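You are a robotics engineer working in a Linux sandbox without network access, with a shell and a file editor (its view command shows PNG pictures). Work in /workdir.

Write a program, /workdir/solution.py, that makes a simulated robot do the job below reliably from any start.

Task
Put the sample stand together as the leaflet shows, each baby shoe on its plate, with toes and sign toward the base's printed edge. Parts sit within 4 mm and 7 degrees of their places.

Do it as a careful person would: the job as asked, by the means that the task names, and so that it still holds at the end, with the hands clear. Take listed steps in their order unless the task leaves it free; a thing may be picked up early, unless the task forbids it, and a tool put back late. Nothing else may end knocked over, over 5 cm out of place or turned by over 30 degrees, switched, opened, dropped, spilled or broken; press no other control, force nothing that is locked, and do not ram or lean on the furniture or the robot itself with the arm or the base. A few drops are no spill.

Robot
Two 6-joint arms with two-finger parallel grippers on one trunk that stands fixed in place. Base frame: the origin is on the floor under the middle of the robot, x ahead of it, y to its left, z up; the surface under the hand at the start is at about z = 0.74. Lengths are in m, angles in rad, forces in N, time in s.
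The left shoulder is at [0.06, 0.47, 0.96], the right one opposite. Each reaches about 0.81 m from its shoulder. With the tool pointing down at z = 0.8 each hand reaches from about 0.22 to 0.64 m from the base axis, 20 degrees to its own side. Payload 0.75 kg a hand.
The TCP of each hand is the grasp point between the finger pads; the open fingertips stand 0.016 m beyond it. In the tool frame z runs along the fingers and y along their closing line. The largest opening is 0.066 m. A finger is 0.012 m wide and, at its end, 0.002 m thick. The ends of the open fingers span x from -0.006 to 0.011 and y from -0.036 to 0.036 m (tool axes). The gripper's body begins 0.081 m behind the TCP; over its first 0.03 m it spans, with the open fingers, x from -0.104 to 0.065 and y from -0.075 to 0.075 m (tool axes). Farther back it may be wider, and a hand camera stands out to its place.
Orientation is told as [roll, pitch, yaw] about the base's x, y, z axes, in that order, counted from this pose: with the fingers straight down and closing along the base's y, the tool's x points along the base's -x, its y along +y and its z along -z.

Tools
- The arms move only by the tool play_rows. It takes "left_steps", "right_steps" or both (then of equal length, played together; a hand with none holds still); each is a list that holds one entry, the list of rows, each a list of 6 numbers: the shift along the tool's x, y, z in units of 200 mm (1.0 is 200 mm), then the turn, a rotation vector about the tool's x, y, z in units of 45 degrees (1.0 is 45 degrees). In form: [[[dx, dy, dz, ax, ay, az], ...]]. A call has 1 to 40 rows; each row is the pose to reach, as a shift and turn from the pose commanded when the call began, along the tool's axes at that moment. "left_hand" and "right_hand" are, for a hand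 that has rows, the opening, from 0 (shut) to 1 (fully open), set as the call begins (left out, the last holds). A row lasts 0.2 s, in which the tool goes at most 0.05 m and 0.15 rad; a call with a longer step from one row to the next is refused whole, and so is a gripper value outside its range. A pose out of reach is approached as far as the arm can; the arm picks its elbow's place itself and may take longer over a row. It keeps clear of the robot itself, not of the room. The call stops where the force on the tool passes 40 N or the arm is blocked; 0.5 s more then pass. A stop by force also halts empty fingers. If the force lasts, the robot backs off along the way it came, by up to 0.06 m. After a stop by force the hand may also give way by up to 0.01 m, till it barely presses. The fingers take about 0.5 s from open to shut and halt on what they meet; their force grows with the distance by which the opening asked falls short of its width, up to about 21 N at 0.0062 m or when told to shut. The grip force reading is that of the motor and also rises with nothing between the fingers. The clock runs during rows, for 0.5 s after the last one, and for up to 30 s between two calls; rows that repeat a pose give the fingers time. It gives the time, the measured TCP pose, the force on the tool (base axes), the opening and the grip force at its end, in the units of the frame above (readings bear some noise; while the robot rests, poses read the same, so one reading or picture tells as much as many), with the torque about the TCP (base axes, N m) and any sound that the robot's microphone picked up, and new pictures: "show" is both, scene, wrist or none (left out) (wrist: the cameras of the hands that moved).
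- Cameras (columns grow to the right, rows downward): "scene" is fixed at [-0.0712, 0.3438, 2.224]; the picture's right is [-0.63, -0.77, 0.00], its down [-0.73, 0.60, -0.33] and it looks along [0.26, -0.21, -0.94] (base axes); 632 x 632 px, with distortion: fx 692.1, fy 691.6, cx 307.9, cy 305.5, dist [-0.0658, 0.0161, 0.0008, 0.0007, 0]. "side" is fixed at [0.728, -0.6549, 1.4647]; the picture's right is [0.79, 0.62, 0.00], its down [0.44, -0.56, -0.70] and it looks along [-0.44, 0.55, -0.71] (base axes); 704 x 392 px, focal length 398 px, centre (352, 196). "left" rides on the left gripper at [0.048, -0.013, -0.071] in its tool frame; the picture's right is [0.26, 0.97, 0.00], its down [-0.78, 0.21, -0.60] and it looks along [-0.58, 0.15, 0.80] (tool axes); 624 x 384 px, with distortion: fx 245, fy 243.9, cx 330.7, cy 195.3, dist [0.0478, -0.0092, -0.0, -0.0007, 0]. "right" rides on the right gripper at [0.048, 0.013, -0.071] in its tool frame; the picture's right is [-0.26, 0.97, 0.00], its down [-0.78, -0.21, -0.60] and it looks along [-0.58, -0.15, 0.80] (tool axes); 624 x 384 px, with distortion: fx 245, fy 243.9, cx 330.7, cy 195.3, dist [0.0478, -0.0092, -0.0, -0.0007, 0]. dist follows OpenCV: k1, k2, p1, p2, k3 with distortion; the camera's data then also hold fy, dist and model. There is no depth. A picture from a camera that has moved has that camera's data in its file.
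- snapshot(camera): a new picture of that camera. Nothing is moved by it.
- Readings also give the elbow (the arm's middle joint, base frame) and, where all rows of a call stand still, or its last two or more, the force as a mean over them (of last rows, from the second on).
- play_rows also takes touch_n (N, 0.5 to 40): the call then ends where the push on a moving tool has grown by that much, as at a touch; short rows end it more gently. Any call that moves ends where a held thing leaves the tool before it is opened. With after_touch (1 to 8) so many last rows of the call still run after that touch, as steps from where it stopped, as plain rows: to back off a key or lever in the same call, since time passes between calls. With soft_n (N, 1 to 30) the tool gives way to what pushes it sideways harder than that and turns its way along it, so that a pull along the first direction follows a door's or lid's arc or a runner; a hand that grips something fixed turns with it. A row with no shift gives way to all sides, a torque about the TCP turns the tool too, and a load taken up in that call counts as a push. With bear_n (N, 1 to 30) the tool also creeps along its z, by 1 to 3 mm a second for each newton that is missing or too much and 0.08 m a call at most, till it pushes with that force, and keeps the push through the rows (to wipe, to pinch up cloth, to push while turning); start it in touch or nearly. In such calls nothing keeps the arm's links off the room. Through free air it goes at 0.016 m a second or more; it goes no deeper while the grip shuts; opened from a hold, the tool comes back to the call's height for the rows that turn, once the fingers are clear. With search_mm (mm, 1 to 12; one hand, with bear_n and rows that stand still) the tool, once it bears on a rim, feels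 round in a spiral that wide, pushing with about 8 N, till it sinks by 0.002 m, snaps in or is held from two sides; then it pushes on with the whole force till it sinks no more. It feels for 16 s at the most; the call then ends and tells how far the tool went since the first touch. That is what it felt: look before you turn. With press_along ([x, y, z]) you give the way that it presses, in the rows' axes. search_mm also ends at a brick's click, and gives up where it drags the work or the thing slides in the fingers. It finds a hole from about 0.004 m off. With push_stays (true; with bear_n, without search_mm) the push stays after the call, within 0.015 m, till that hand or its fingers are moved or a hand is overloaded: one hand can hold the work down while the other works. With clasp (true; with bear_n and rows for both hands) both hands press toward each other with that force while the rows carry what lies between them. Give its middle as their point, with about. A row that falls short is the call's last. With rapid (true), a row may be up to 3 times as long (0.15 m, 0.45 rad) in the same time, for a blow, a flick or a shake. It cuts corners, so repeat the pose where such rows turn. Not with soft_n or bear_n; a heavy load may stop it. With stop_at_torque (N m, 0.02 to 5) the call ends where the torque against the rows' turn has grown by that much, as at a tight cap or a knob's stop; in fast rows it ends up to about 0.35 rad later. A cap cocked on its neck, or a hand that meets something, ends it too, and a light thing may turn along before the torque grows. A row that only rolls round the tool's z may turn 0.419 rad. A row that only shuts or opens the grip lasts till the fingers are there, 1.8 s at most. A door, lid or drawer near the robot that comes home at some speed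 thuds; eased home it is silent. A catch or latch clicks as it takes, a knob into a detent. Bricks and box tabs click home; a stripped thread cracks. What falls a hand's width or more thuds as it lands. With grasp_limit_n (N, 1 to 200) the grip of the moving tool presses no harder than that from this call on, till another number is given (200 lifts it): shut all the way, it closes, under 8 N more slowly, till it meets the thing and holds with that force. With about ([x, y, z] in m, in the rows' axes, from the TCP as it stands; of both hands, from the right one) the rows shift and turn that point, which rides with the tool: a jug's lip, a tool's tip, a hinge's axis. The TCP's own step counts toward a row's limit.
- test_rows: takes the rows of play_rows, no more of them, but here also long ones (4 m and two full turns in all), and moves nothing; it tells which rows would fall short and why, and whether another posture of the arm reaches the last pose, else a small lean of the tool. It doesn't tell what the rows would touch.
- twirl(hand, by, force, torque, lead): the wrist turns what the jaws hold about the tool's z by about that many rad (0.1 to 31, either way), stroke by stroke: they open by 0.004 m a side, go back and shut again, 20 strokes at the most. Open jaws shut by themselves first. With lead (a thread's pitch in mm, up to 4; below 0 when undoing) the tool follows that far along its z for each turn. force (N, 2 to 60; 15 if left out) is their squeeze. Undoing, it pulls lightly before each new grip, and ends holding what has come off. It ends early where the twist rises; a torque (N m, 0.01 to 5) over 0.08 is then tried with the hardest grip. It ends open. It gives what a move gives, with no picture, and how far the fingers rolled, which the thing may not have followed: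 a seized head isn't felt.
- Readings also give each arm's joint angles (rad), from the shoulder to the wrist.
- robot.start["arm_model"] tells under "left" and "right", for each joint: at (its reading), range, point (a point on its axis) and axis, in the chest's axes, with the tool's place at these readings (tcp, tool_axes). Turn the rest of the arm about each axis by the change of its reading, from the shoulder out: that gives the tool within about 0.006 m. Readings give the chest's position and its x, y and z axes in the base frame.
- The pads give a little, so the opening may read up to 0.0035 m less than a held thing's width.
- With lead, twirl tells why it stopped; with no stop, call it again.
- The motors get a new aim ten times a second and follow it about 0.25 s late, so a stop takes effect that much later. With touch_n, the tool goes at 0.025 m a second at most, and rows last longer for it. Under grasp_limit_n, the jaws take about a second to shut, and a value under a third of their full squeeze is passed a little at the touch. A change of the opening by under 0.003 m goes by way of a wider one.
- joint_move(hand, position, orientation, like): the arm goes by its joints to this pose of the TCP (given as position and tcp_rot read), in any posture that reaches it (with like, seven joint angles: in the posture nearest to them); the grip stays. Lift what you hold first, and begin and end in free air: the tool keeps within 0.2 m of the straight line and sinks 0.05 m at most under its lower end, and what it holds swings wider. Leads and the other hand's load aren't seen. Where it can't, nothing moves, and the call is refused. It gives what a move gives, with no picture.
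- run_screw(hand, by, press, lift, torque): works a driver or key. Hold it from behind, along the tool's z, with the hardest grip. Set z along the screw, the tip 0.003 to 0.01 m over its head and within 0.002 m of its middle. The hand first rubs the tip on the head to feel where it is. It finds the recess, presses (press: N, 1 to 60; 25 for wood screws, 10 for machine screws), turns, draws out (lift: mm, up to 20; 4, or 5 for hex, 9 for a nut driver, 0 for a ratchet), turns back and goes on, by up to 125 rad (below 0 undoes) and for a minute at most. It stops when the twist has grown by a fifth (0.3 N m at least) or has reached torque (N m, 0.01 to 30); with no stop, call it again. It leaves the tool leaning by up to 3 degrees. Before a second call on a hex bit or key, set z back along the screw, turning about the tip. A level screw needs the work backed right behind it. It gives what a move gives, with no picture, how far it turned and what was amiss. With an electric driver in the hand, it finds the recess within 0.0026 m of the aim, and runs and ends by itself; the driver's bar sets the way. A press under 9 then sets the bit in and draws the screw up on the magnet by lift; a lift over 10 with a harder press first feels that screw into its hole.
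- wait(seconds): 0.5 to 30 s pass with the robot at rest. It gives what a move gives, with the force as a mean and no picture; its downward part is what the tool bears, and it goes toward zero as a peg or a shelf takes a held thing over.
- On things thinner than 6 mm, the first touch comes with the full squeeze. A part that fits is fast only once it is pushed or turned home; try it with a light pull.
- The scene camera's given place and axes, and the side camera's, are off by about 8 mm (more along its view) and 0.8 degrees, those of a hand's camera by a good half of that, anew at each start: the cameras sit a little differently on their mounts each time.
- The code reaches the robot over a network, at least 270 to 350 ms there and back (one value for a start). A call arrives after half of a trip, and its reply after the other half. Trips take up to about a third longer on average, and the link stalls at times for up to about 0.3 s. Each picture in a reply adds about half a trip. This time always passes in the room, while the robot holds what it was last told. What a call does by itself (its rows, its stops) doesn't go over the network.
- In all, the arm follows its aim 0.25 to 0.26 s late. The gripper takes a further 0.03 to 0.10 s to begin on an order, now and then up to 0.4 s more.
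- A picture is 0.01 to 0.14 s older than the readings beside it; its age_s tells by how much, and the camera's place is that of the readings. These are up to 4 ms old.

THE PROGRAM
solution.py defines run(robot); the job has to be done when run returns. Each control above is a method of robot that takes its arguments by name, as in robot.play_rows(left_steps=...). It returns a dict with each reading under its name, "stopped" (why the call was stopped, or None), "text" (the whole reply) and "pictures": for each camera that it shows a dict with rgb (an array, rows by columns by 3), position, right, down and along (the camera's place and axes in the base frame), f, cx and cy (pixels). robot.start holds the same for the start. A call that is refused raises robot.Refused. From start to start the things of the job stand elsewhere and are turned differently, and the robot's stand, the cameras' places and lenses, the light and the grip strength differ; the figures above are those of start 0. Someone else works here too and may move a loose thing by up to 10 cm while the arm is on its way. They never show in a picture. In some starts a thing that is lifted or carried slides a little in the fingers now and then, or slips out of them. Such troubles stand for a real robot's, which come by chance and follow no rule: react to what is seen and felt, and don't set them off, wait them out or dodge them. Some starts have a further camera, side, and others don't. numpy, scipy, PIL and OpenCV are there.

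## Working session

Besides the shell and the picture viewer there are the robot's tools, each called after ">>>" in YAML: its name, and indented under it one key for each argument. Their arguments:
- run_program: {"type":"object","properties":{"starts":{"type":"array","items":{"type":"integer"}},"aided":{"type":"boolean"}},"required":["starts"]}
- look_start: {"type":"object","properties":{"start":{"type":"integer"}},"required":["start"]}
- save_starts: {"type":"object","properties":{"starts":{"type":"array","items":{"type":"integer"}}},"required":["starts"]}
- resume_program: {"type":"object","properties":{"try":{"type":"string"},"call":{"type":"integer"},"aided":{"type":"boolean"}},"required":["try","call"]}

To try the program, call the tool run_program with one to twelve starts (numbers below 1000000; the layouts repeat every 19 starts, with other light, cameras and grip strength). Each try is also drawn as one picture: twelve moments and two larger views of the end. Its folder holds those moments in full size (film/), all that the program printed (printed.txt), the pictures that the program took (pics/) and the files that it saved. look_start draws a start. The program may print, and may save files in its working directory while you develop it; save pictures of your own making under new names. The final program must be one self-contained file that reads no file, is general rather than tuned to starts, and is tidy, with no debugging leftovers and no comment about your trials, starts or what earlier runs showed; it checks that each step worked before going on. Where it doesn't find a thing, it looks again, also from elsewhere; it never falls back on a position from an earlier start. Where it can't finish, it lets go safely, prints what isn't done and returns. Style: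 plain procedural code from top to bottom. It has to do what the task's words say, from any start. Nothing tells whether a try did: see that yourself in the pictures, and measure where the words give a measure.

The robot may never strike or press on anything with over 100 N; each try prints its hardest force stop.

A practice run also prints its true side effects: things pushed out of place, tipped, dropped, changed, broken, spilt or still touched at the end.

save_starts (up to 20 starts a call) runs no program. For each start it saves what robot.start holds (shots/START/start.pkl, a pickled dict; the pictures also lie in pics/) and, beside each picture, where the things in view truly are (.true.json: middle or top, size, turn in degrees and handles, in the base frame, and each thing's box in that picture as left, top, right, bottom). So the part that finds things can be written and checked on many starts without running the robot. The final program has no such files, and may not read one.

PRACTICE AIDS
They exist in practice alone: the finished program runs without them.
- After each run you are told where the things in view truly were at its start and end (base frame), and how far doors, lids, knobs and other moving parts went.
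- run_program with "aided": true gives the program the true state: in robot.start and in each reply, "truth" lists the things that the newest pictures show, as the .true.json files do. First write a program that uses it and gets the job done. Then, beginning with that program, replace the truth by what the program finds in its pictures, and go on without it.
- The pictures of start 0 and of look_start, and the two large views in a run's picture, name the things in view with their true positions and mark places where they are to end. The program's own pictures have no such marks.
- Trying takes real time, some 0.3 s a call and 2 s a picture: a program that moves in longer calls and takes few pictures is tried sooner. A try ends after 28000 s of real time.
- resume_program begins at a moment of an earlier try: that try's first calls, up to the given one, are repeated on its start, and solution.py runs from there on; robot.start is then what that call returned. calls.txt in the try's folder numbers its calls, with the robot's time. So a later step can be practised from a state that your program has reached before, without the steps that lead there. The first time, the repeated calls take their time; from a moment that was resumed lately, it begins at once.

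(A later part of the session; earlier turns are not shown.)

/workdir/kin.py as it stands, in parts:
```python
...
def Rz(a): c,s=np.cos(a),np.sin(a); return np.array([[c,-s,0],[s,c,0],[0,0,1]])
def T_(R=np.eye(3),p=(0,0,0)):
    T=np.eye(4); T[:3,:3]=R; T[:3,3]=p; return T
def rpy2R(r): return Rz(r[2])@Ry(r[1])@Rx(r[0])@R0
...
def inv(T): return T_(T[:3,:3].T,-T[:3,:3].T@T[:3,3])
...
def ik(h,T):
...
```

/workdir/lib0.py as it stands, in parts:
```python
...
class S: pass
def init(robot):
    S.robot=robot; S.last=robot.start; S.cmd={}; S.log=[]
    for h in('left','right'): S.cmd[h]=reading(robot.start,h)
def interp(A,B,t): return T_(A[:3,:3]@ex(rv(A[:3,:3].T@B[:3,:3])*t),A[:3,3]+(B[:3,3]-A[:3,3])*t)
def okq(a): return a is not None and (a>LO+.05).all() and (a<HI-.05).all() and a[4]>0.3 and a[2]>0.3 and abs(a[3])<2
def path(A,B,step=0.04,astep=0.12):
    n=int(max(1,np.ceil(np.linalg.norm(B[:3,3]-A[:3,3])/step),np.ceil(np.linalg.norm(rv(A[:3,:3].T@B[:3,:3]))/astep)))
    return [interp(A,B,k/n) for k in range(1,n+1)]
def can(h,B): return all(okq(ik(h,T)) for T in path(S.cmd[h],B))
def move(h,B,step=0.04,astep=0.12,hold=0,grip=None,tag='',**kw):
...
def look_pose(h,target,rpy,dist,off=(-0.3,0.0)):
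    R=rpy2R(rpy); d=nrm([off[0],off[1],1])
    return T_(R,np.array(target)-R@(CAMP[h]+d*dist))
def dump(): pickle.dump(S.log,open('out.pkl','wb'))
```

View /workdir/v/cal35.png

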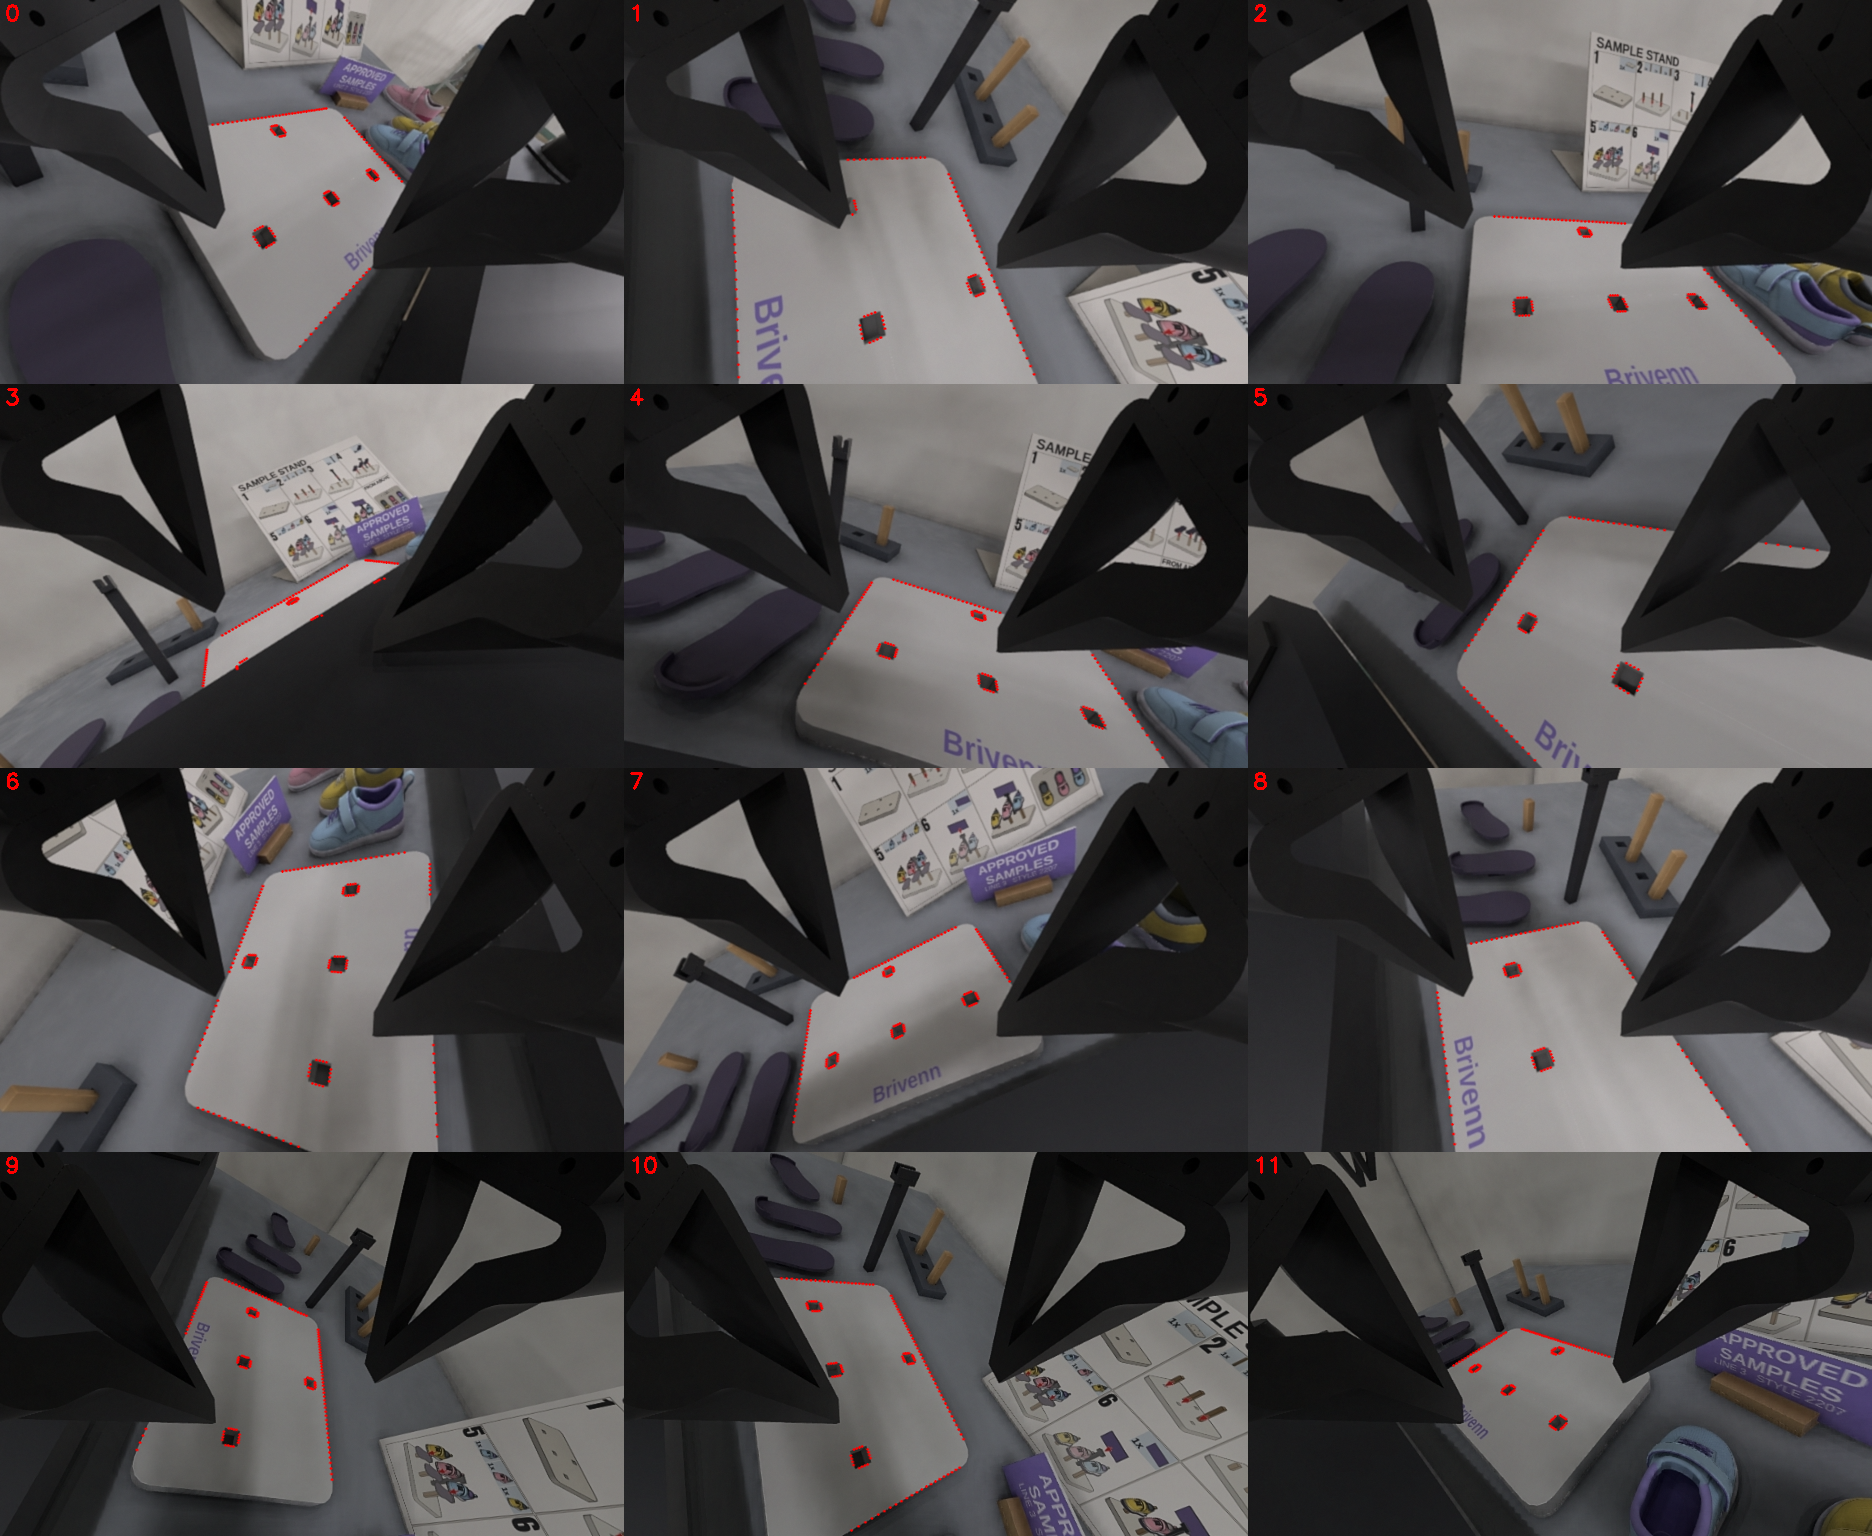

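```bash
cd /workdir; cat > solution.py <<'E'
exec(open('/workdir/lib0.py').read())
def run(robot):
    init(robot); rng=np.random.default_rng(int(robot.start['left_position'][0]*1e4))
    T=robot.start['truth']
    def get(n): return [np.array(t['centre']) for t in T if t['name']==n]
    c=get('stand base')[0]
    for h,y in (('right',-0.45),('left',0.4)):
        B=T_(rpy2R([0,0,0]),[0.35,y,1.08])
        r=robot.joint_move(hand=h,position=[0.35,y,1.08],orientation=[0,0,0]); S.cmd[h]=B; print(r['text'])
    for h in ('left','right'):
        n=0
        for k in range(6000):
            B=look_pose(h,c+[*rng.uniform(-.05,.05,2),0],[rng.uniform(-.6,.6),rng.uniform(-.7,.3),rng.uniform(-2,2)],rng.uniform(0.18,0.33),off=(-0.4,0))
            if B[2,3]<0.87 or B[1,3]>0.2 or B[0,3]<0.3 or not can(h,B) or len(path(S.cmd[h],B))>20: continue
            r=move(h,B,show='wrist',tag='cal',hold=2); n+=1
            if n>=14: break
        B=T_(rpy2R([0,-0.6,0 if h=='left' else 0.6]),[0.52,0.2 if h=='left' else 0.0,1.15]); move(h,B)
        for g in (1,.75,.5,.25,0.08,0):
            r=move(h,B,grip=g,hold=4,show='wrist',tag='finger'); print(g,r[h+'_grip_width'],r[h+'_grasp_force'])
        r=move(h,T_(rpy2R([0,0,0]),[0.35,0.4 if h=='left' else -.4,1.08]),grip=1)
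    dump()
E
```

```text
(no output)
```

>>> run_program:
  starts: [16,5,35,24]
  aided: true

```text
start 16: the program crashed; ended at 118 s after 38 calls; force stops 0; side effects: none; picture: runs/006_start16/film.png
truly, at the start (base frame, m): stand base middle [0.328, 0.088, 0.752], turned -93.0 degrees; short post middle [0.458, 0.526, 0.767], turned -167.0 degrees; shoe plate middle [0.372, 0.546, 0.752], turned -170.0 degrees; yellow baby shoe middle [0.299, -0.23, 0.773], turned -100.0 degrees; medium post middle [0.564, 0.252, 0.787], turned -103.0 degrees; shoe plate middle [0.351, 0.406, 0.752], turned -97.0 degrees; pink baby shoe middle [0.384, -0.362, 0.773], turned -82.0 degrees; long post middle [0.587, 0.35, 0.802], turned -103.0 degrees; shoe plate middle [0.302, 0.306, 0.752], turned -101.0 degrees; light blue baby shoe middle [0.3, -0.137, 0.773], turned -88.0 degrees; sign post middle [0.443, 0.3, 0.831], turned -167.0 degrees; purple sign middle [0.455, -0.166, 0.781], turned -110.0 degrees; shoe strap middle [0.306, -0.232, 0.79], turned to -0.0 degrees (shut 0.0, open 110.0); shoe strap middle [0.391, -0.361, 0.79], turned to -0.0 degrees (shut 0.0, open 110.0); shoe strap middle [0.308, -0.137, 0.79], turned to -0.0 degrees (shut 0.0, open 110.0); sign block middle [0.455, -0.166, 0.749], turned -110.0 degrees
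truly, at the end (base frame, m): stand base middle [0.328, 0.088, 0.752], turned -93.0 degrees; short post middle [0.458, 0.526, 0.767], turned -167.0 degrees; shoe plate middle [0.372, 0.546, 0.752], turned -170.0 degrees; yellow baby shoe middle [0.299, -0.23, 0.773], turned -100.0 degrees; medium post middle [0.564, 0.252, 0.787], turned -103.0 degrees; shoe plate middle [0.351, 0.406, 0.752], turned -97.0 degrees; pink baby shoe middle [0.384, -0.362, 0.773], turned -82.0 degrees; long post middle [0.587, 0.35, 0.802], turned -103.0 degrees; shoe plate middle [0.302, 0.306, 0.752], turned -101.0 degrees; light blue baby shoe middle [0.3, -0.137, 0.773], turned -88.0 degrees; sign post middle [0.443, 0.3, 0.831], turned -167.0 degrees; purple sign middle [0.455, -0.166, 0.781], turned -110.0 degrees; shoe strap middle [0.308, -0.137, 0.79], turned to -0.0 degrees (shut 0.0, open 110.0); shoe strap middle [0.306, -0.232, 0.79], turned to -0.0 degrees (shut 0.0, open 110.0); sign block middle [0.455, -0.166, 0.749], turned -110.0 degrees; post rack middle [0.581, 0.325, 0.75], turned -103.0 degrees
truly, parts that move: shoe strap turns from 0 (shut) to 110 (open) degrees: -0 at the start, -0 to -0 on the way, -0 at the end; shoe strap turns from 0 (shut) to 110 (open) degrees: -0 at the start, -0 to -0 on the way, -0 at the end; shoe strap turns from 0 (shut) to 110 (open) degrees: -0 at the start, -0 to -0 on the way, -0 at the end
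clock: 1.6
left_position: [0.3899, 0.6182, 0.9952]
left_tcp_rot: [-0.012, 0.024, 0.003]
left_force: [-0.5, 0.9, 0.3]
left_ft_torque: [0.01, 0.03, 0.0]
left_grip_width: 0.0659
left_grasp_force: 0.1
left_joint angles: [-0.422, 0.047, 0.0, 1.731, 0.0, 1.391, -0.421]
left_elbow: [0.127, 0.5015, 1.2539]
right_position: [0.3515, -0.4491, 1.0742]
right_tcp_rot: [-0.003, 0.019, -0.003]
right_force: [5.8, -0.2, 2.2]
right_ft_torque: [-0.01, 0.06, -0.01]
right_grip_width: 0.0662
right_grasp_force: 0.0
right_joint angles: [0.073, -0.208, 0.0, 1.752, -0.002, 1.62, 0.077]
right_elbow: [0.0544, -0.4697, 1.2654]
chest position: [-0.0001, 0.0001, 0.9601]
chest axes: [[1.0, 0.0, 0.0], [0.0, 1.0, 0.0], [0.0, 0.0, 1.0]]
clock: 3.4
left_position: [0.3511, 0.4007, 1.0711]
left_tcp_rot: [0.005, 0.026, -0.005]
left_force: [2.2, -1.2, -2.7]
left_ft_torque: [0.0, -0.18, -0.02]
left_grip_width: 0.0659
left_grasp_force: 0.0
left_joint angles: [0.234, -0.18, 0.0, 1.735, 0.0, 1.616, 0.227]
left_elbow: [0.0648, 0.4683, 1.2667]
right_position: [0.3512, -0.4492, 1.0741]
right_tcp_rot: [-0.003, 0.021, -0.002]
right_force: [4.6, 0.9, 1.5]
right_ft_torque: [0.0, -0.02, 0.03]
right_grip_width: 0.0662
right_grasp_force: 0.0
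right_joint angles: [0.073, -0.208, 0.0, 1.752, -0.002, 1.62, 0.073]
right_elbow: [0.0544, -0.4697, 1.2654]
chest position: [-0.0001, 0.0001, 0.9601]
chest axes: [[1.0, 0.0, 0.0], [0.0, 1.0, 0.0], [0.0, 0.0, 1.0]]
1 0.0659 0.2
0.75 0.0501 0.0
0.5 0.033 0.0
0.25 0.0161 0.1
0.08 0.0061 0.0
0 0.0001 25.7
Traceback (most recent call last):
  File "solution.py", line 17, in run
    B=T_(rpy2R([0,-0.6,0 if h=='left' else 0.6]),[0.52,0.2 if h=='left' else 0.0,1.15]); move(h,B)
                                                                                         ~~~~^^^^^
  File "<string>", line 16, in move
AssertionError: [array([ 1.0252,  0.7784,  0.7677,  0.1621,  1.5133, -0.1009]), array([ 0.997 ,  0.7591,  0.7186,  0.1294,  1.5159, -0.0602]), array([ 0.9702,  0.7568,  0.6409,  0.0957,  1.5306, -0.0193]), array([0.9446, 0.7803, 0.5174, 0.061 , 1.5662, 0.0211]), None, None, None, None, None]

start 5: the program crashed; ended at 102 s after 38 calls; force stops 0; side effects: none; picture: runs/006_start5/film.png
truly, at the start (base frame, m): stand base middle [0.337, 0.136, 0.752], turned -93.0 degrees; short post middle [0.506, 0.298, 0.767], turned -82.0 degrees; shoe plate middle [0.377, 0.597, 0.752], turned 2.0 degrees; yellow baby shoe middle [0.263, -0.165, 0.773], turned -86.0 degrees; medium post middle [0.504, 0.395, 0.787], turned -90.0 degrees; shoe plate middle [0.595, 0.264, 0.752], turned -173.0 degrees; pink baby shoe middle [0.384, -0.337, 0.773], turned -169.0 degrees; long post middle [0.503, 0.495, 0.802], turned -90.0 degrees; shoe plate middle [0.275, 0.397, 0.752], turned -103.0 degrees; light blue baby shoe middle [0.305, -0.069, 0.773], turned -89.0 degrees; sign post middle [0.428, 0.485, 0.831], turned -93.0 degrees; purple sign middle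 [0.493, -0.123, 0.781], turned -103.0 degrees; shoe strap middle [0.271, -0.164, 0.79], turned to -0.0 degrees (shut 0.0, open 110.0); shoe strap middle [0.386, -0.344, 0.79], turned to -0.0 degrees (shut 0.0, open 110.0); shoe strap middle [0.312, -0.069, 0.79], turned to -0.0 degrees (shut 0.0, open 110.0); sign block middle [0.493, -0.123, 0.749], turned -103.0 degrees
truly, at the end (base frame, m): stand base middle [0.337, 0.136, 0.752], turned -93.0 degrees; short post middle [0.506, 0.298, 0.767], turned -82.0 degrees; shoe plate middle [0.377, 0.597, 0.752], turned 2.0 degrees; yellow baby shoe middle [0.263, -0.165, 0.773], turned -86.0 degrees; medium post middle [0.504, 0.395, 0.787], turned -90.0 degrees; shoe plate middle [0.595, 0.264, 0.752], turned -173.0 degrees; pink baby shoe middle [0.384, -0.337, 0.773], turned -169.0 degrees; long post middle [0.503, 0.495, 0.802], turned -90.0 degrees; shoe plate middle [0.275, 0.397, 0.752], turned -103.0 degrees; light blue baby shoe middle [0.305, -0.069, 0.773], turned -89.0 degrees; sign post middle [0.428, 0.485, 0.831], turned -93.0 degrees; purple sign middle [0.493, -0.123, 0.781], turned -103.0 degrees; shoe strap middle [0.312, -0.069, 0.79], turned to -0.0 degrees (shut 0.0, open 110.0); shoe strap middle [0.271, -0.164, 0.79], turned to -0.0 degrees (shut 0.0, open 110.0); sign block middle [0.493, -0.123, 0.749], turned -103.0 degrees; leaflet middle [0.672, -0.05, 0.873], turned -86.0 degrees
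truly, parts that move: shoe strap turns from 0 (shut) to 110 (open) degrees: -0 at the start, -0 to -0 on the way, -0 at the end; shoe strap turns from 0 (shut) to 110 (open) degrees: -0 at the start, -0 to -0 on the way, -0 at the end; shoe strap turns from 0 (shut) to 110 (open) degrees: -0 at the start, -0 to -0 on the way, -0 at the end
clock: 1.6
left_position: [0.3451, 0.0732, 1.0281]
left_tcp_rot: [0.017, 0.011, -0.005]
left_force: [-1.8, 3.3, -2.1]
left_ft_torque: [-0.2, -0.09, -0.01]
left_grip_width: 0.0659
left_grasp_force: 0.1
left_joint angles: [0.949, 0.492, 0.0, 0.972, -0.002, 1.698, 0.942]
left_elbow: [0.172, 0.3119, 1.1983]
right_position: [0.3526, -0.4494, 1.0739]
right_tcp_rot: [0.002, 0.014, 0.002]
right_force: [5.4, 0.4, 1.6]
right_ft_torque: [0.01, -0.15, -0.03]
right_grip_width: 0.0661
right_grasp_force: 0.0
right_joint angles: [0.068, -0.208, 0.0, 1.752, 0.003, 1.611, 0.066]
right_elbow: [0.0567, -0.4705, 1.2677]
chest position: [-0.0001, -0.0001, 0.9599]
chest axes: [[1.0, 0.0, 0.0], [0.0, 1.0, 0.0], [0.0, 0.0, 1.0]]
clock: 3.5
left_position: [0.3516, 0.3994, 1.0744]
left_tcp_rot: [0.005, 0.018, 0.0]
left_force: [6.6, -2.3, 3.0]
left_ft_torque: [0.08, 0.15, -0.02]
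left_grip_width: 0.0659
left_grasp_force: 0.1
left_joint angles: [0.239, -0.182, 0.0, 1.724, -0.002, 1.618, 0.237]
left_elbow: [0.065, 0.4684, 1.2658]
right_position: [0.3516, -0.4501, 1.0741]
right_tcp_rot: [-0.002, 0.019, 0.002]
right_force: [2.9, -0.1, -0.4]
right_ft_torque: [0.09, -0.14, 0.0]
right_grip_width: 0.0661
right_grasp_force: 0.0
right_joint angles: [0.068, -0.209, 0.0, 1.754, 0.0, 1.616, 0.066]
right_elbow: [0.0567, -0.4705, 1.2677]
chest position: [-0.0001, -0.0001, 0.9599]
chest axes: [[1.0, 0.0001, 0.0], [-0.0001, 1.0, 0.0], [0.0, 0.0, 1.0]]
1 0.0659 0.0
0.75 0.0501 0.1
0.5 0.0329 0.0
0.25 0.0167 0.1
0.08 0.0061 0.1
0 0.0002 26.2
Traceback (most recent call last):
  File "solution.py", line 17, in run
    B=T_(rpy2R([0,-0.6,0 if h=='left' else 0.6]),[0.52,0.2 if h=='left' else 0.0,1.15]); move(h,B)
                                                                                         ~~~~^^^^^
  File "<string>", line 16, in move
AssertionError: [array([ 1.0038,  0.6998,  0.8739,  0.0941,  1.3624, -0.221 ]), array([ 0.9748,  0.6913,  0.8042,  0.0685,  1.3813, -0.1587]), array([ 0.9475,  0.7017,  0.7025,  0.0408,  1.4146, -0.096 ]), array([ 0.9219,  0.7432,  0.5442,  0.011 ,  1.475 , -0.0341]), None, None, None, None]

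start 35: the program crashed; ended at 112 s after 38 calls; force stops 0; side effects: none; picture: runs/006_start35/film.png
truly, at the start (base frame, m): stand base middle [0.328, 0.088, 0.752], turned -93.0 degrees; short post middle [0.458, 0.526, 0.767], turned -167.0 degrees; shoe plate middle [0.372, 0.546, 0.752], turned -170.0 degrees; yellow baby shoe middle [0.299, -0.23, 0.773], turned -100.0 degrees; medium post middle [0.564, 0.252, 0.787], turned -103.0 degrees; shoe plate middle [0.351, 0.406, 0.752], turned -97.0 degrees; pink baby shoe middle [0.384, -0.362, 0.773], turned -82.0 degrees; long post middle [0.587, 0.349, 0.802], turned -103.0 degrees; shoe plate middle [0.302, 0.306, 0.752], turned -101.0 degrees; light blue baby shoe middle [0.3, -0.138, 0.773], turned -88.0 degrees; sign post middle [0.443, 0.3, 0.831], turned -167.0 degrees; purple sign middle [0.454, -0.166, 0.781], turned -110.0 degrees; shoe strap middle [0.306, -0.232, 0.79], turned to -0.0 degrees (shut 0.0, open 110.0); shoe strap middle [0.391, -0.361, 0.79], turned to -0.0 degrees (shut 0.0, open 110.0); shoe strap middle [0.308, -0.137, 0.79], turned to -0.0 degrees (shut 0.0, open 110.0); sign block middle [0.454, -0.166, 0.749], turned -110.0 degrees
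truly, at the end (base frame, m): stand base middle [0.328, 0.088, 0.752], turned -93.0 degrees; short post middle [0.458, 0.526, 0.767], turned -167.0 degrees; shoe plate middle [0.372, 0.546, 0.752], turned -170.0 degrees; yellow baby shoe middle [0.299, -0.23, 0.773], turned -100.0 degrees; medium post middle [0.564, 0.252, 0.787], turned -103.0 degrees; shoe plate middle [0.351, 0.406, 0.752], turned -97.0 degrees; pink baby shoe middle [0.384, -0.362, 0.773], turned -82.0 degrees; long post middle [0.587, 0.349, 0.802], turned -103.0 degrees; shoe plate middle [0.302, 0.306, 0.752], turned -101.0 degrees; light blue baby shoe middle [0.3, -0.138, 0.773], turned -88.0 degrees; sign post middle [0.443, 0.3, 0.831], turned -167.0 degrees; purple sign middle [0.454, -0.166, 0.781], turned -110.0 degrees; shoe strap middle [0.308, -0.137, 0.79], turned to -0.0 degrees (shut 0.0, open 110.0); sign block middle [0.454, -0.166, 0.749], turned -110.0 degrees; shoe strap middle [0.306, -0.232, 0.79], turned to -0.0 degrees (shut 0.0, open 110.0); post rack middle [0.581, 0.325, 0.75], turned -103.0 degrees
truly, parts that move: shoe strap turns from 0 (shut) to 110 (open) degrees: -0 at the start, -0 to -0 on the way, -0 at the end; shoe strap turns from 0 (shut) to 110 (open) degrees: -0 at the start, -0 to -0 on the way, -0 at the end; shoe strap turns from 0 (shut) to 110 (open) degrees: -0 at the start, -0 to -0 on the way, -0 at the end
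clock: 1.5
left_position: [0.3886, 0.6178, 0.9459]
left_tcp_rot: [-0.011, 0.026, 0.004]
left_force: [-0.6, -0.1, -0.1]
left_ft_torque: [-0.06, -0.01, 0.01]
left_grip_width: 0.0662
left_grasp_force: 0.0
left_joint angles: [-0.422, 0.091, 0.0, 1.848, 0.0, 1.232, -0.419]
left_elbow: [0.1402, 0.505, 1.2508]
right_position: [0.3488, -0.4495, 1.0713]
right_tcp_rot: [-0.005, 0.024, 0.002]
right_force: [-0.4, -0.6, -3.2]
right_ft_torque: [0.05, -0.16, -0.01]
right_grip_width: 0.0661
right_grasp_force: 0.0
right_joint angles: [0.073, -0.215, 0.0, 1.768, -0.003, 1.613, 0.072]
right_elbow: [0.0548, -0.4706, 1.2669]
chest position: [-0.0002, 0.0, 0.9599]
chest axes: [[1.0, 0.0, 0.0], [0.0, 1.0, 0.0], [0.0, 0.0, 1.0]]
clock: 3.2
left_position: [0.35, 0.4006, 1.0698]
left_tcp_rot: [0.005, 0.032, 0.0]
left_force: [0.1, -0.1, -4.2]
left_ft_torque: [-0.01, -0.15, 0.01]
left_grip_width: 0.0662
left_grasp_force: 0.0
left_joint angles: [0.232, -0.18, 0.0, 1.738, 0.003, 1.614, 0.23]
left_elbow: [0.0649, 0.4675, 1.2638]
right_position: [0.3492, -0.4496, 1.0726]
right_tcp_rot: [-0.005, 0.021, 0.004]
right_force: [-1.0, 0.3, -2.5]
right_ft_torque: [0.02, -0.16, 0.0]
right_grip_width: 0.0661
right_grasp_force: 0.1
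right_joint angles: [0.073, -0.215, 0.0, 1.763, -0.003, 1.614, 0.07]
right_elbow: [0.0548, -0.4706, 1.2669]
chest position: [-0.0002, 0.0, 0.9599]
chest axes: [[1.0, 0.0, 0.0], [0.0, 1.0, 0.0], [0.0, 0.0, 1.0]]
1 0.0662 0.1
0.75 0.0502 0.1
0.5 0.0329 0.1
0.25 0.0171 0.0
0.08 0.0061 0.0
0 0.0001 25.7
Traceback (most recent call last):
  File "solution.py", line 17, in run
    B=T_(rpy2R([0,-0.6,0 if h=='left' else 0.6]),[0.52,0.2 if h=='left' else 0.0,1.15]); move(h,B)
                                                                                         ~~~~^^^^^
  File "<string>", line 16, in move
AssertionError: [None, None, None, None, None, None, None, None, None, None, None, None, None, None, None, None, None, None, None, None, None, None]

start 24: the program crashed; ended at 116 s after 38 calls; force stops 0; side effects: none; picture: runs/006_start24/film.png
truly, at the start (base frame, m): stand base middle [0.337, 0.136, 0.752], turned -93.0 degrees; short post middle [0.506, 0.298, 0.767], turned -82.0 degrees; shoe plate middle [0.377, 0.597, 0.752], turned 2.0 degrees; yellow baby shoe middle [0.263, -0.165, 0.773], turned -86.0 degrees; medium post middle [0.504, 0.395, 0.787], turned -90.0 degrees; shoe plate middle [0.595, 0.264, 0.752], turned -173.0 degrees; pink baby shoe middle [0.384, -0.337, 0.773], turned -169.0 degrees; long post middle [0.503, 0.495, 0.802], turned -90.0 degrees; shoe plate middle [0.275, 0.397, 0.752], turned -103.0 degrees; light blue baby shoe middle [0.305, -0.069, 0.773], turned -89.0 degrees; sign post middle [0.428, 0.485, 0.831], turned -93.0 degrees; purple sign middle [0.493, -0.123, 0.781], turned -103.0 degrees; shoe strap middle [0.386, -0.344, 0.79], turned to -0.0 degrees (shut 0.0, open 110.0); shoe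 strap middle [0.312, -0.069, 0.79], turned to -0.0 degrees (shut 0.0, open 110.0); shoe strap middle [0.271, -0.164, 0.79], turned to -0.0 degrees (shut 0.0, open 110.0); sign block middle [0.493, -0.123, 0.749], turned -103.0 degrees
truly, at the end (base frame, m): stand base middle [0.337, 0.136, 0.752], turned -93.0 degrees; short post middle [0.506, 0.298, 0.767], turned -82.0 degrees; shoe plate middle [0.377, 0.597, 0.752], turned 2.0 degrees; yellow baby shoe middle [0.263, -0.165, 0.773], turned -86.0 degrees; medium post middle [0.504, 0.395, 0.787], turned -90.0 degrees; shoe plate middle [0.595, 0.264, 0.752], turned -173.0 degrees; pink baby shoe middle [0.384, -0.337, 0.773], turned -169.0 degrees; long post middle [0.503, 0.495, 0.802], turned -90.0 degrees; shoe plate middle [0.275, 0.397, 0.752], turned -103.0 degrees; light blue baby shoe middle [0.305, -0.069, 0.773], turned -89.0 degrees; sign post middle [0.428, 0.485, 0.831], turned -93.0 degrees; purple sign middle [0.493, -0.123, 0.781], turned -103.0 degrees; shoe strap middle [0.312, -0.069, 0.79], turned to -0.0 degrees (shut 0.0, open 110.0); shoe strap middle [0.271, -0.164, 0.79], turned to -0.0 degrees (shut 0.0, open 110.0); sign block middle [0.493, -0.123, 0.749], turned -103.0 degrees; post rack middle [0.503, 0.47, 0.75], turned -90.0 degrees
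truly, parts that move: shoe strap turns from 0 (shut) to 110 (open) degrees: -0 at the start, -0 to -0 on the way, -0 at the end; shoe strap turns from 0 (shut) to 110 (open) degrees: -0 at the start, -0 to -0 on the way, -0 at the end; shoe strap turns from 0 (shut) to 110 (open) degrees: -0 at the start, -0 to -0 on the way, -0 at the end
clock: 1.6
left_position: [0.2787, 0.0761, 1.0553]
left_tcp_rot: [0.016, 0.007, -0.004]
left_force: [0.2, 0.2, -0.7]
left_ft_torque: [-0.11, 0.01, -0.01]
left_grip_width: 0.0656
left_grasp_force: 0.0
left_joint angles: [1.065, 0.337, 0.0, 1.127, 0.0, 1.693, 1.059]
left_elbow: [0.1347, 0.3327, 1.2246]
right_position: [0.3518, -0.449, 1.074]
right_tcp_rot: [0.0, 0.023, -0.003]
right_force: [5.5, 0.4, 2.2]
right_ft_torque: [0.05, 0.07, 0.01]
right_grip_width: 0.0659
right_grasp_force: 0.1
right_joint angles: [0.072, -0.204, 0.0, 1.749, 0.002, 1.62, 0.075]
right_elbow: [0.0568, -0.4703, 1.267]
chest position: [0.0, 0.0, 0.9602]
chest axes: [[1.0, -0.0001, 0.0], [0.0001, 1.0, 0.0], [0.0, 0.0, 1.0]]
clock: 3.5
left_position: [0.3515, 0.3989, 1.0743]
left_tcp_rot: [0.005, 0.02, 0.0]
left_force: [5.8, -1.5, 4.1]
left_ft_torque: [0.09, 0.15, 0.01]
left_grip_width: 0.0656
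left_grasp_force: 0.1
left_joint angles: [0.239, -0.183, 0.0, 1.726, 0.0, 1.618, 0.239]
left_elbow: [0.0609, 0.4715, 1.2671]
right_position: [0.3515, -0.449, 1.0737]
right_tcp_rot: [-0.002, 0.023, -0.003]
right_force: [5.8, 0.5, 1.2]
right_ft_torque: [0.06, 0.09, 0.05]
right_grip_width: 0.0659
right_grasp_force: 0.1
right_joint angles: [0.072, -0.206, 0.0, 1.751, 0.0, 1.62, 0.073]
right_elbow: [0.0568, -0.4703, 1.267]
chest position: [0.0, 0.0, 0.9602]
chest axes: [[1.0, 0.0001, 0.0], [-0.0001, 1.0, 0.0], [0.0, 0.0, 1.0]]
1 0.0656 0.0
0.75 0.05 0.0
0.5 0.0331 0.1
0.25 0.0159 0.0
0.08 0.0063 0.0
0 0.0002 25.6
Traceback (most recent call last):
  File "solution.py", line 17, in run
    B=T_(rpy2R([0,-0.6,0 if h=='left' else 0.6]),[0.52,0.2 if h=='left' else 0.0,1.15]); move(h,B)
                                                                                         ~~~~^^^^^
  File "<string>", line 16, in move
AssertionError: [array([ 1.272 ,  0.8963,  0.6835, -0.5341,  1.3485, -0.5874]), array([ 1.2352,  0.8678,  0.6707, -0.4993,  1.3554, -0.53  ]), array([ 1.198 ,  0.8469,  0.6442, -0.4637,  1.3682, -0.4744]), array([ 1.1607,  0.835 ,  0.6017, -0.4273,  1.3881, -0.4204]), array([ 1.1233,  0.8347,  0.5379, -0.3907,  1.4179, -0.3679]), array([ 1.0859,  0.8538,  0.4375, -0.3541,  1.4651, -0.3182]), None, None, None, None, None, None, None]
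```

```bash
cd /workdir; cat >> lib0.py <<'E'
HANDPTS=np.array([[0,.033,.005,.014],[0,-.033,.005,.014],[0,.045,-.03,.025],[0,-.045,-.03,.025],[0,.055,-.07,.03],[0,-.055,-.07,.03],[0,0,-.11,.045],[0,.05,-.105,.03],[0,-.05,-.105,.03],[-.085,0,-.11,.04],[.052,0,-.08,.03],[0,0,-.16,.04],[0,0,-.2,.04]])
def obstacles(T):
    O=[]
    for t in T:
        if 'size' in t: O.append((inv(T_(Rz(np.radians(t['yaw'])),t['centre'])),np.array(t['size'])/2))
        if t['name']=='purple sign': c=t['centre']
    O.append((inv(T_(p=[.5,0,.64])),np.array([1,2,.1])))
    O.append((inv(T_(p=[0,0,.75])),np.array([.21,.62,.1])))
    O.append((inv(T_(p=[c[0]+.32,-.2,.87])),np.array([.22,.4,.15])))
    return O
def clear(O,B):
    P=HANDPTS[:,:3]@B[:3,:3].T+B[:3,3]
    return min((np.linalg.norm(np.maximum(np.abs(P@X[:3,:3].T+X[:3,3])-e,0),axis=1)-HANDPTS[:,3]).min() for X,e in O)
def safe(h,O,B,m=0.015): return okq(ik(h,B)) and clear(O,B)>m and all(okq(ik(h,T)) and clear(O,T)>m for T in path(S.cmd[h],B,.03)) and len(path(S.cmd[h],B))<35
def sync(h,p):
    S.robot.joint_move(hand=h,position=p,orientation=[0,0,0]); S.cmd[h]=T_(rpy2R([0,0,0]),p)
E
cat > solution.py <<'E'
exec(open('/workdir/lib0.py').read())
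def run(robot):
  try:
    init(robot); rng=np.random.default_rng(int(robot.start['left_position'][0]*1e4))
    T=robot.start['truth']; O=obstacles(T)
    def get(n): return [np.array(t['centre']) for t in T if t['name']==n]
    c=get('stand base')[0]
    sync('right',[.35,-.45,1.08]); sync('left',[.35,.4,1.08])
    def views(h,c,n,d0,d1,tag,sp=.02,tilt=.7):
        for k in range(4000):
            B=look_pose(h,c+[*rng.uniform(-sp,sp,2),0],[rng.uniform(-tilt,tilt),rng.uniform(-tilt-.1,.4),rng.uniform(-2.5,2.5)],rng.uniform(d0,d1),off=(-0.35,0))
            if not safe(h,O,B): continue
            r=move(h,B,show='wrist',tag=tag,hold=2); n-=1
            if n==0: break
    def up(h):
        for k in range(2000):
            B=S.cmd[h].copy(); B=interp(B,T_(rpy2R([0,0,0]),[.35,.3 if h=='left' else -.3,1.08]),rng.uniform(.3,1)); B[2,3]=rng.uniform(1.0,1.1)
            if safe(h,O,B): move(h,B); return
    for h in ('left','right'):
        views(h,c,12,.18,.36,'cal',.05); up(h)
        B=T_(rpy2R([0,-0.6,0]),[0.45,0.35 if h=='left' else -.35,1.15]); move(h,B)
        for g in (1,.75,.5,.25,0):
            r=move(h,B,grip=g,hold=4,show='wrist',tag='finger')
        r=move(h,T_(rpy2R([0,0,0]),[0.35,0.4 if h=='left' else -.4,1.08]),grip=1)
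        if h=='left':
            views(h,sorted(get('shoe plate'),key=lambda c:-c[1])[1],8,.13,.22,'plate'); up(h)
            views(h,get('sign post')[0]+[0,0,.07],6,.12,.2,'signpost'); up(h)
            views(h,get('long post')[0],4,.15,.22,'rack'); up(h)
        else:
            views(h,get('yellow baby shoe')[0],14,.14,.22,'shoe'); up(h)
            views(h,get('purple sign')[0],4,.16,.25,'sign'); up(h)
        r=move(h,T_(rpy2R([0,0,0]),[0.35,0.45 if h=='left' else -.45,1.08]),grip=1,show='both',tag='scene')
  finally:
    dump()
E
```

```text
(no output)
```

>>> run_program:
  starts: [14,16,0,24]
  aided: true

```text
start 14: the program ran to its end; ended at 284 s after 85 calls; force stops 0; side effects: none; picture: runs/007_start14/film.png
truly, at the start (base frame, m): stand base middle [0.459, 0.088, 0.752], turned -6.0 degrees; short post middle [0.645, 0.454, 0.767], turned -57.0 degrees; shoe plate middle [0.367, 0.568, 0.752], turned 30.0 degrees; yellow baby shoe middle [0.413, -0.227, 0.773], turned -92.0 degrees; medium post middle [0.533, 0.355, 0.787], turned -90.0 degrees; shoe plate middle [0.392, 0.416, 0.752], turned -85.0 degrees; pink baby shoe middle [0.469, -0.368, 0.773], turned -50.0 degrees; long post middle [0.533, 0.455, 0.802], turned -90.0 degrees; shoe plate middle [0.364, 0.277, 0.752], turned -74.0 degrees; light blue baby shoe middle [0.362, -0.111, 0.773], turned 84.0 degrees; sign post middle [0.596, 0.255, 0.831], turned -70.0 degrees; purple sign middle [0.582, -0.192, 0.781], turned -76.0 degrees; shoe strap middle [0.42, -0.228, 0.79], turned to -0.0 degrees (shut 0.0, open 110.0); shoe strap middle [0.475, -0.363, 0.79], turned to -0.0 degrees (shut 0.0, open 110.0); shoe strap middle [0.355, -0.11, 0.79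], turned to -0.0 degrees (shut 0.0, open 110.0); sign block middle [0.582, -0.192, 0.749], turned -76.0 degrees
truly, at the end (base frame, m): stand base middle [0.459, 0.088, 0.752], turned -6.0 degrees; short post middle [0.645, 0.454, 0.767], turned -57.0 degrees; shoe plate middle [0.367, 0.568, 0.752], turned 30.0 degrees; yellow baby shoe middle [0.413, -0.227, 0.773], turned -92.0 degrees; medium post middle [0.533, 0.355, 0.787], turned -90.0 degrees; shoe plate middle [0.392, 0.416, 0.752], turned -85.0 degrees; pink baby shoe middle [0.469, -0.368, 0.773], turned -50.0 degrees; long post middle [0.533, 0.455, 0.802], turned -90.0 degrees; shoe plate middle [0.364, 0.277, 0.752], turned -74.0 degrees; light blue baby shoe middle [0.362, -0.111, 0.773], turned 84.0 degrees; sign post middle [0.596, 0.255, 0.831], turned -70.0 degrees; purple sign middle [0.582, -0.192, 0.781], turned -76.0 degrees; shoe strap middle [0.475, -0.363, 0.79], turned to -0.0 degrees (shut 0.0, open 110.0); shoe strap middle [0.42, -0.228, 0.79], turned to -0.0 degrees (shut 0.0, open 110.0); post rack middle [0.533, 0.43, 0.75], turned -90.0 degrees; shoe strap middle [0.355, -0.11, 0.79], turned to -0.0 degrees (shut 0.0, open 110.0)
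truly, parts that move: shoe strap turns from 0 (shut) to 110 (open) degrees: -0 at the start, -0 to -0 on the way, -0 at the end; shoe strap turns from 0 (shut) to 110 (open) degrees: -0 at the start, -0 to -0 on the way, -0 at the end; shoe strap turns from 0 (shut) to 110 (open) degrees: -0 at the start, -0 to -0 on the way, -0 at the end

start 16: the program ran to its end; ended at 317 s after 85 calls; force stops 0; side effects: none; picture: runs/007_start16/film.png
truly, at the start (base frame, m): stand base middle [0.328, 0.088, 0.752], turned -93.0 degrees; short post middle [0.458, 0.526, 0.767], turned -167.0 degrees; shoe plate middle [0.372, 0.546, 0.752], turned -170.0 degrees; yellow baby shoe middle [0.299, -0.23, 0.773], turned -100.0 degrees; medium post middle [0.564, 0.252, 0.787], turned -103.0 degrees; shoe plate middle [0.351, 0.406, 0.752], turned -97.0 degrees; pink baby shoe middle [0.384, -0.362, 0.773], turned -82.0 degrees; long post middle [0.587, 0.35, 0.802], turned -103.0 degrees; shoe plate middle [0.302, 0.306, 0.752], turned -101.0 degrees; light blue baby shoe middle [0.3, -0.137, 0.773], turned -88.0 degrees; sign post middle [0.443, 0.3, 0.831], turned -167.0 degrees; purple sign middle [0.455, -0.166, 0.781], turned -110.0 degrees; shoe strap middle [0.306, -0.232, 0.79], turned to -0.0 degrees (shut 0.0, open 110.0); shoe strap middle [0.391, -0.361, 0.79], turned to -0.0 degrees (shut 0.0, open 110.0); shoe strap middle [0.308, -0.137, 0.79], turned to -0.0 degrees (shut 0.0, open 110.0); sign block middle [0.455, -0.166, 0.749], turned -110.0 degrees
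truly, at the end (base frame, m): stand base middle [0.328, 0.088, 0.752], turned -93.0 degrees; short post middle [0.458, 0.526, 0.767], turned -167.0 degrees; shoe plate middle [0.372, 0.546, 0.752], turned -170.0 degrees; yellow baby shoe middle [0.299, -0.23, 0.773], turned -100.0 degrees; medium post middle [0.564, 0.252, 0.787], turned -103.0 degrees; shoe plate middle [0.351, 0.406, 0.752], turned -97.0 degrees; pink baby shoe middle [0.384, -0.362, 0.773], turned -82.0 degrees; long post middle [0.587, 0.35, 0.802], turned -103.0 degrees; shoe plate middle [0.302, 0.306, 0.752], turned -101.0 degrees; light blue baby shoe middle [0.3, -0.137, 0.773], turned -88.0 degrees; sign post middle [0.443, 0.3, 0.831], turned -167.0 degrees; purple sign middle [0.455, -0.166, 0.781], turned -110.0 degrees; shoe strap middle [0.391, -0.361, 0.79], turned to -0.0 degrees (shut 0.0, open 110.0); shoe strap middle [0.306, -0.232, 0.79], turned to -0.0 degrees (shut 0.0, open 110.0); post rack middle [0.581, 0.325, 0.75], turned -103.0 degrees; shoe strap middle [0.308, -0.137, 0.79], turned to -0.0 degrees (shut 0.0, open 110.0)
truly, parts that move: shoe strap turns from 0 (shut) to 110 (open) degrees: -0 at the start, -0 to -0 on the way, -0 at the end; shoe strap turns from 0 (shut) to 110 (open) degrees: -0 at the start, -0 to -0 on the way, -0 at the end; shoe strap turns from 0 (shut) to 110 (open) degrees: -0 at the start, -0 to -0 on the way, -0 at the end

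start 0: the program ran to its end; ended at 274 s after 85 calls; force stops 0; side effects: none; picture: runs/007_start0/film.png
truly, at the start (base frame, m): stand base middle [0.457, 0.142, 0.752], turned -100.0 degrees; short post middle [0.396, 0.504, 0.767], turned -14.0 degrees; shoe plate middle [0.298, 0.606, 0.752], turned -144.0 degrees; yellow baby shoe middle [0.348, -0.195, 0.773], turned -107.0 degrees; medium post middle [0.495, 0.392, 0.787], turned -87.0 degrees; shoe plate middle [0.288, 0.455, 0.752], turned 99.0 degrees; pink baby shoe middle [0.338, -0.377, 0.773], turned 91.0 degrees; long post middle [0.489, 0.492, 0.802], turned -87.0 degrees; shoe plate middle [0.319, 0.364, 0.752], turned -88.0 degrees; light blue baby shoe middle [0.301, -0.084, 0.773], turned -78.0 degrees; sign post middle [0.467, 0.349, 0.831], turned -179.0 degrees; purple sign middle [0.491, -0.133, 0.781], turned -107.0 degrees; shoe strap middle [0.355, -0.197, 0.79], turned to -0.0 degrees (shut 0.0, open 110.0); shoe strap middle [0.309, -0.083, 0.79], turned to -0.0 degrees (shut 0.0, open 110.0); shoe strap middle [0.331, -0.377, 0.79], turned to -0.0 degrees (shut 0.0, open 110.0); sign block middle [0.491, -0.133, 0.749], turned -107.0 degrees
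truly, at the end (base frame, m): stand base middle [0.457, 0.142, 0.752], turned -100.0 degrees; short post middle [0.396, 0.504, 0.767], turned -14.0 degrees; shoe plate middle [0.298, 0.606, 0.752], turned -144.0 degrees; yellow baby shoe middle [0.348, -0.195, 0.773], turned -107.0 degrees; medium post middle [0.495, 0.392, 0.787], turned -87.0 degrees; shoe plate middle [0.288, 0.455, 0.752], turned 99.0 degrees; pink baby shoe middle [0.338, -0.377, 0.773], turned 91.0 degrees; long post middle [0.489, 0.492, 0.802], turned -87.0 degrees; shoe plate middle [0.319, 0.364, 0.752], turned -88.0 degrees; light blue baby shoe middle [0.301, -0.084, 0.773], turned -78.0 degrees; sign post middle [0.467, 0.349, 0.831], turned -179.0 degrees; purple sign middle [0.491, -0.133, 0.781], turned -107.0 degrees; shoe strap middle [0.331, -0.377, 0.79], turned to -0.0 degrees (shut 0.0, open 110.0); post rack middle [0.491, 0.467, 0.75], turned -87.0 degrees; shoe strap middle [0.355, -0.197, 0.79], turned to -0.0 degrees (shut 0.0, open 110.0)
truly, parts that move: shoe strap turns from 0 (shut) to 110 (open) degrees: -0 at the start, -0 to -0 on the way, -0 at the end; shoe strap turns from 0 (shut) to 110 (open) degrees: -0 at the start, -0 to -0 on the way, -0 at the end; shoe strap turns from 0 (shut) to 110 (open) degrees: -0 at the start, -0 to -0 on the way, -0 at the end

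start 24: the program ran to its end; ended at 289 s after 85 calls; force stops 0; side effects: none; picture: runs/007_start24/film.png
truly, at the start (base frame, m): stand base middle [0.337, 0.136, 0.752], turned -93.0 degrees; short post middle [0.506, 0.298, 0.767], turned -82.0 degrees; shoe plate middle [0.377, 0.597, 0.752], turned 2.0 degrees; yellow baby shoe middle [0.263, -0.165, 0.773], turned -86.0 degrees; medium post middle [0.504, 0.395, 0.787], turned -90.0 degrees; shoe plate middle [0.595, 0.264, 0.752], turned -173.0 degrees; pink baby shoe middle [0.384, -0.337, 0.773], turned -169.0 degrees; long post middle [0.503, 0.495, 0.802], turned -90.0 degrees; shoe plate middle [0.275, 0.397, 0.752], turned -103.0 degrees; light blue baby shoe middle [0.305, -0.069, 0.773], turned -89.0 degrees; sign post middle [0.428, 0.485, 0.831], turned -93.0 degrees; purple sign middle [0.493, -0.123, 0.781], turned -103.0 degrees; shoe strap middle [0.386, -0.344, 0.79], turned to -0.0 degrees (shut 0.0, open 110.0); shoe strap middle [0.312, -0.069, 0.79], turned to -0.0 degrees (shut 0.0, open 110.0); shoe strap middle [0.271, -0.164, 0.79], turned to -0.0 degrees (shut 0.0, open 110.0); sign block middle [0.493, -0.123, 0.749], turned -103.0 degrees
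truly, at the end (base frame, m): stand base middle [0.337, 0.136, 0.752], turned -93.0 degrees; short post middle [0.506, 0.298, 0.767], turned -82.0 degrees; shoe plate middle [0.377, 0.597, 0.752], turned 2.0 degrees; yellow baby shoe middle [0.263, -0.165, 0.773], turned -86.0 degrees; medium post middle [0.504, 0.395, 0.787], turned -90.0 degrees; shoe plate middle [0.595, 0.264, 0.752], turned -173.0 degrees; pink baby shoe middle [0.384, -0.337, 0.773], turned -169.0 degrees; long post middle [0.503, 0.495, 0.802], turned -90.0 degrees; shoe plate middle [0.275, 0.397, 0.752], turned -103.0 degrees; light blue baby shoe middle [0.305, -0.069, 0.773], turned -89.0 degrees; sign post middle [0.428, 0.485, 0.831], turned -93.0 degrees; purple sign middle [0.493, -0.123, 0.781], turned -103.0 degrees; shoe strap middle [0.386, -0.344, 0.79], turned to -0.0 degrees (shut 0.0, open 110.0); post rack middle [0.503, 0.47, 0.75], turned -90.0 degrees; shoe strap middle [0.271, -0.164, 0.79], turned to -0.0 degrees (shut 0.0, open 110.0)
truly, parts that move: shoe strap turns from 0 (shut) to 110 (open) degrees: -0 at the start, -0 to -0 on the way, -0 at the end; shoe strap turns from 0 (shut) to 110 (open) degrees: -0 at the start, -0 to -0 on the way, -0 at the end; shoe strap turns from 0 (shut) to 110 (open) degrees: -0 at the start, -0 to -0 on the way, -0 at the end
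```

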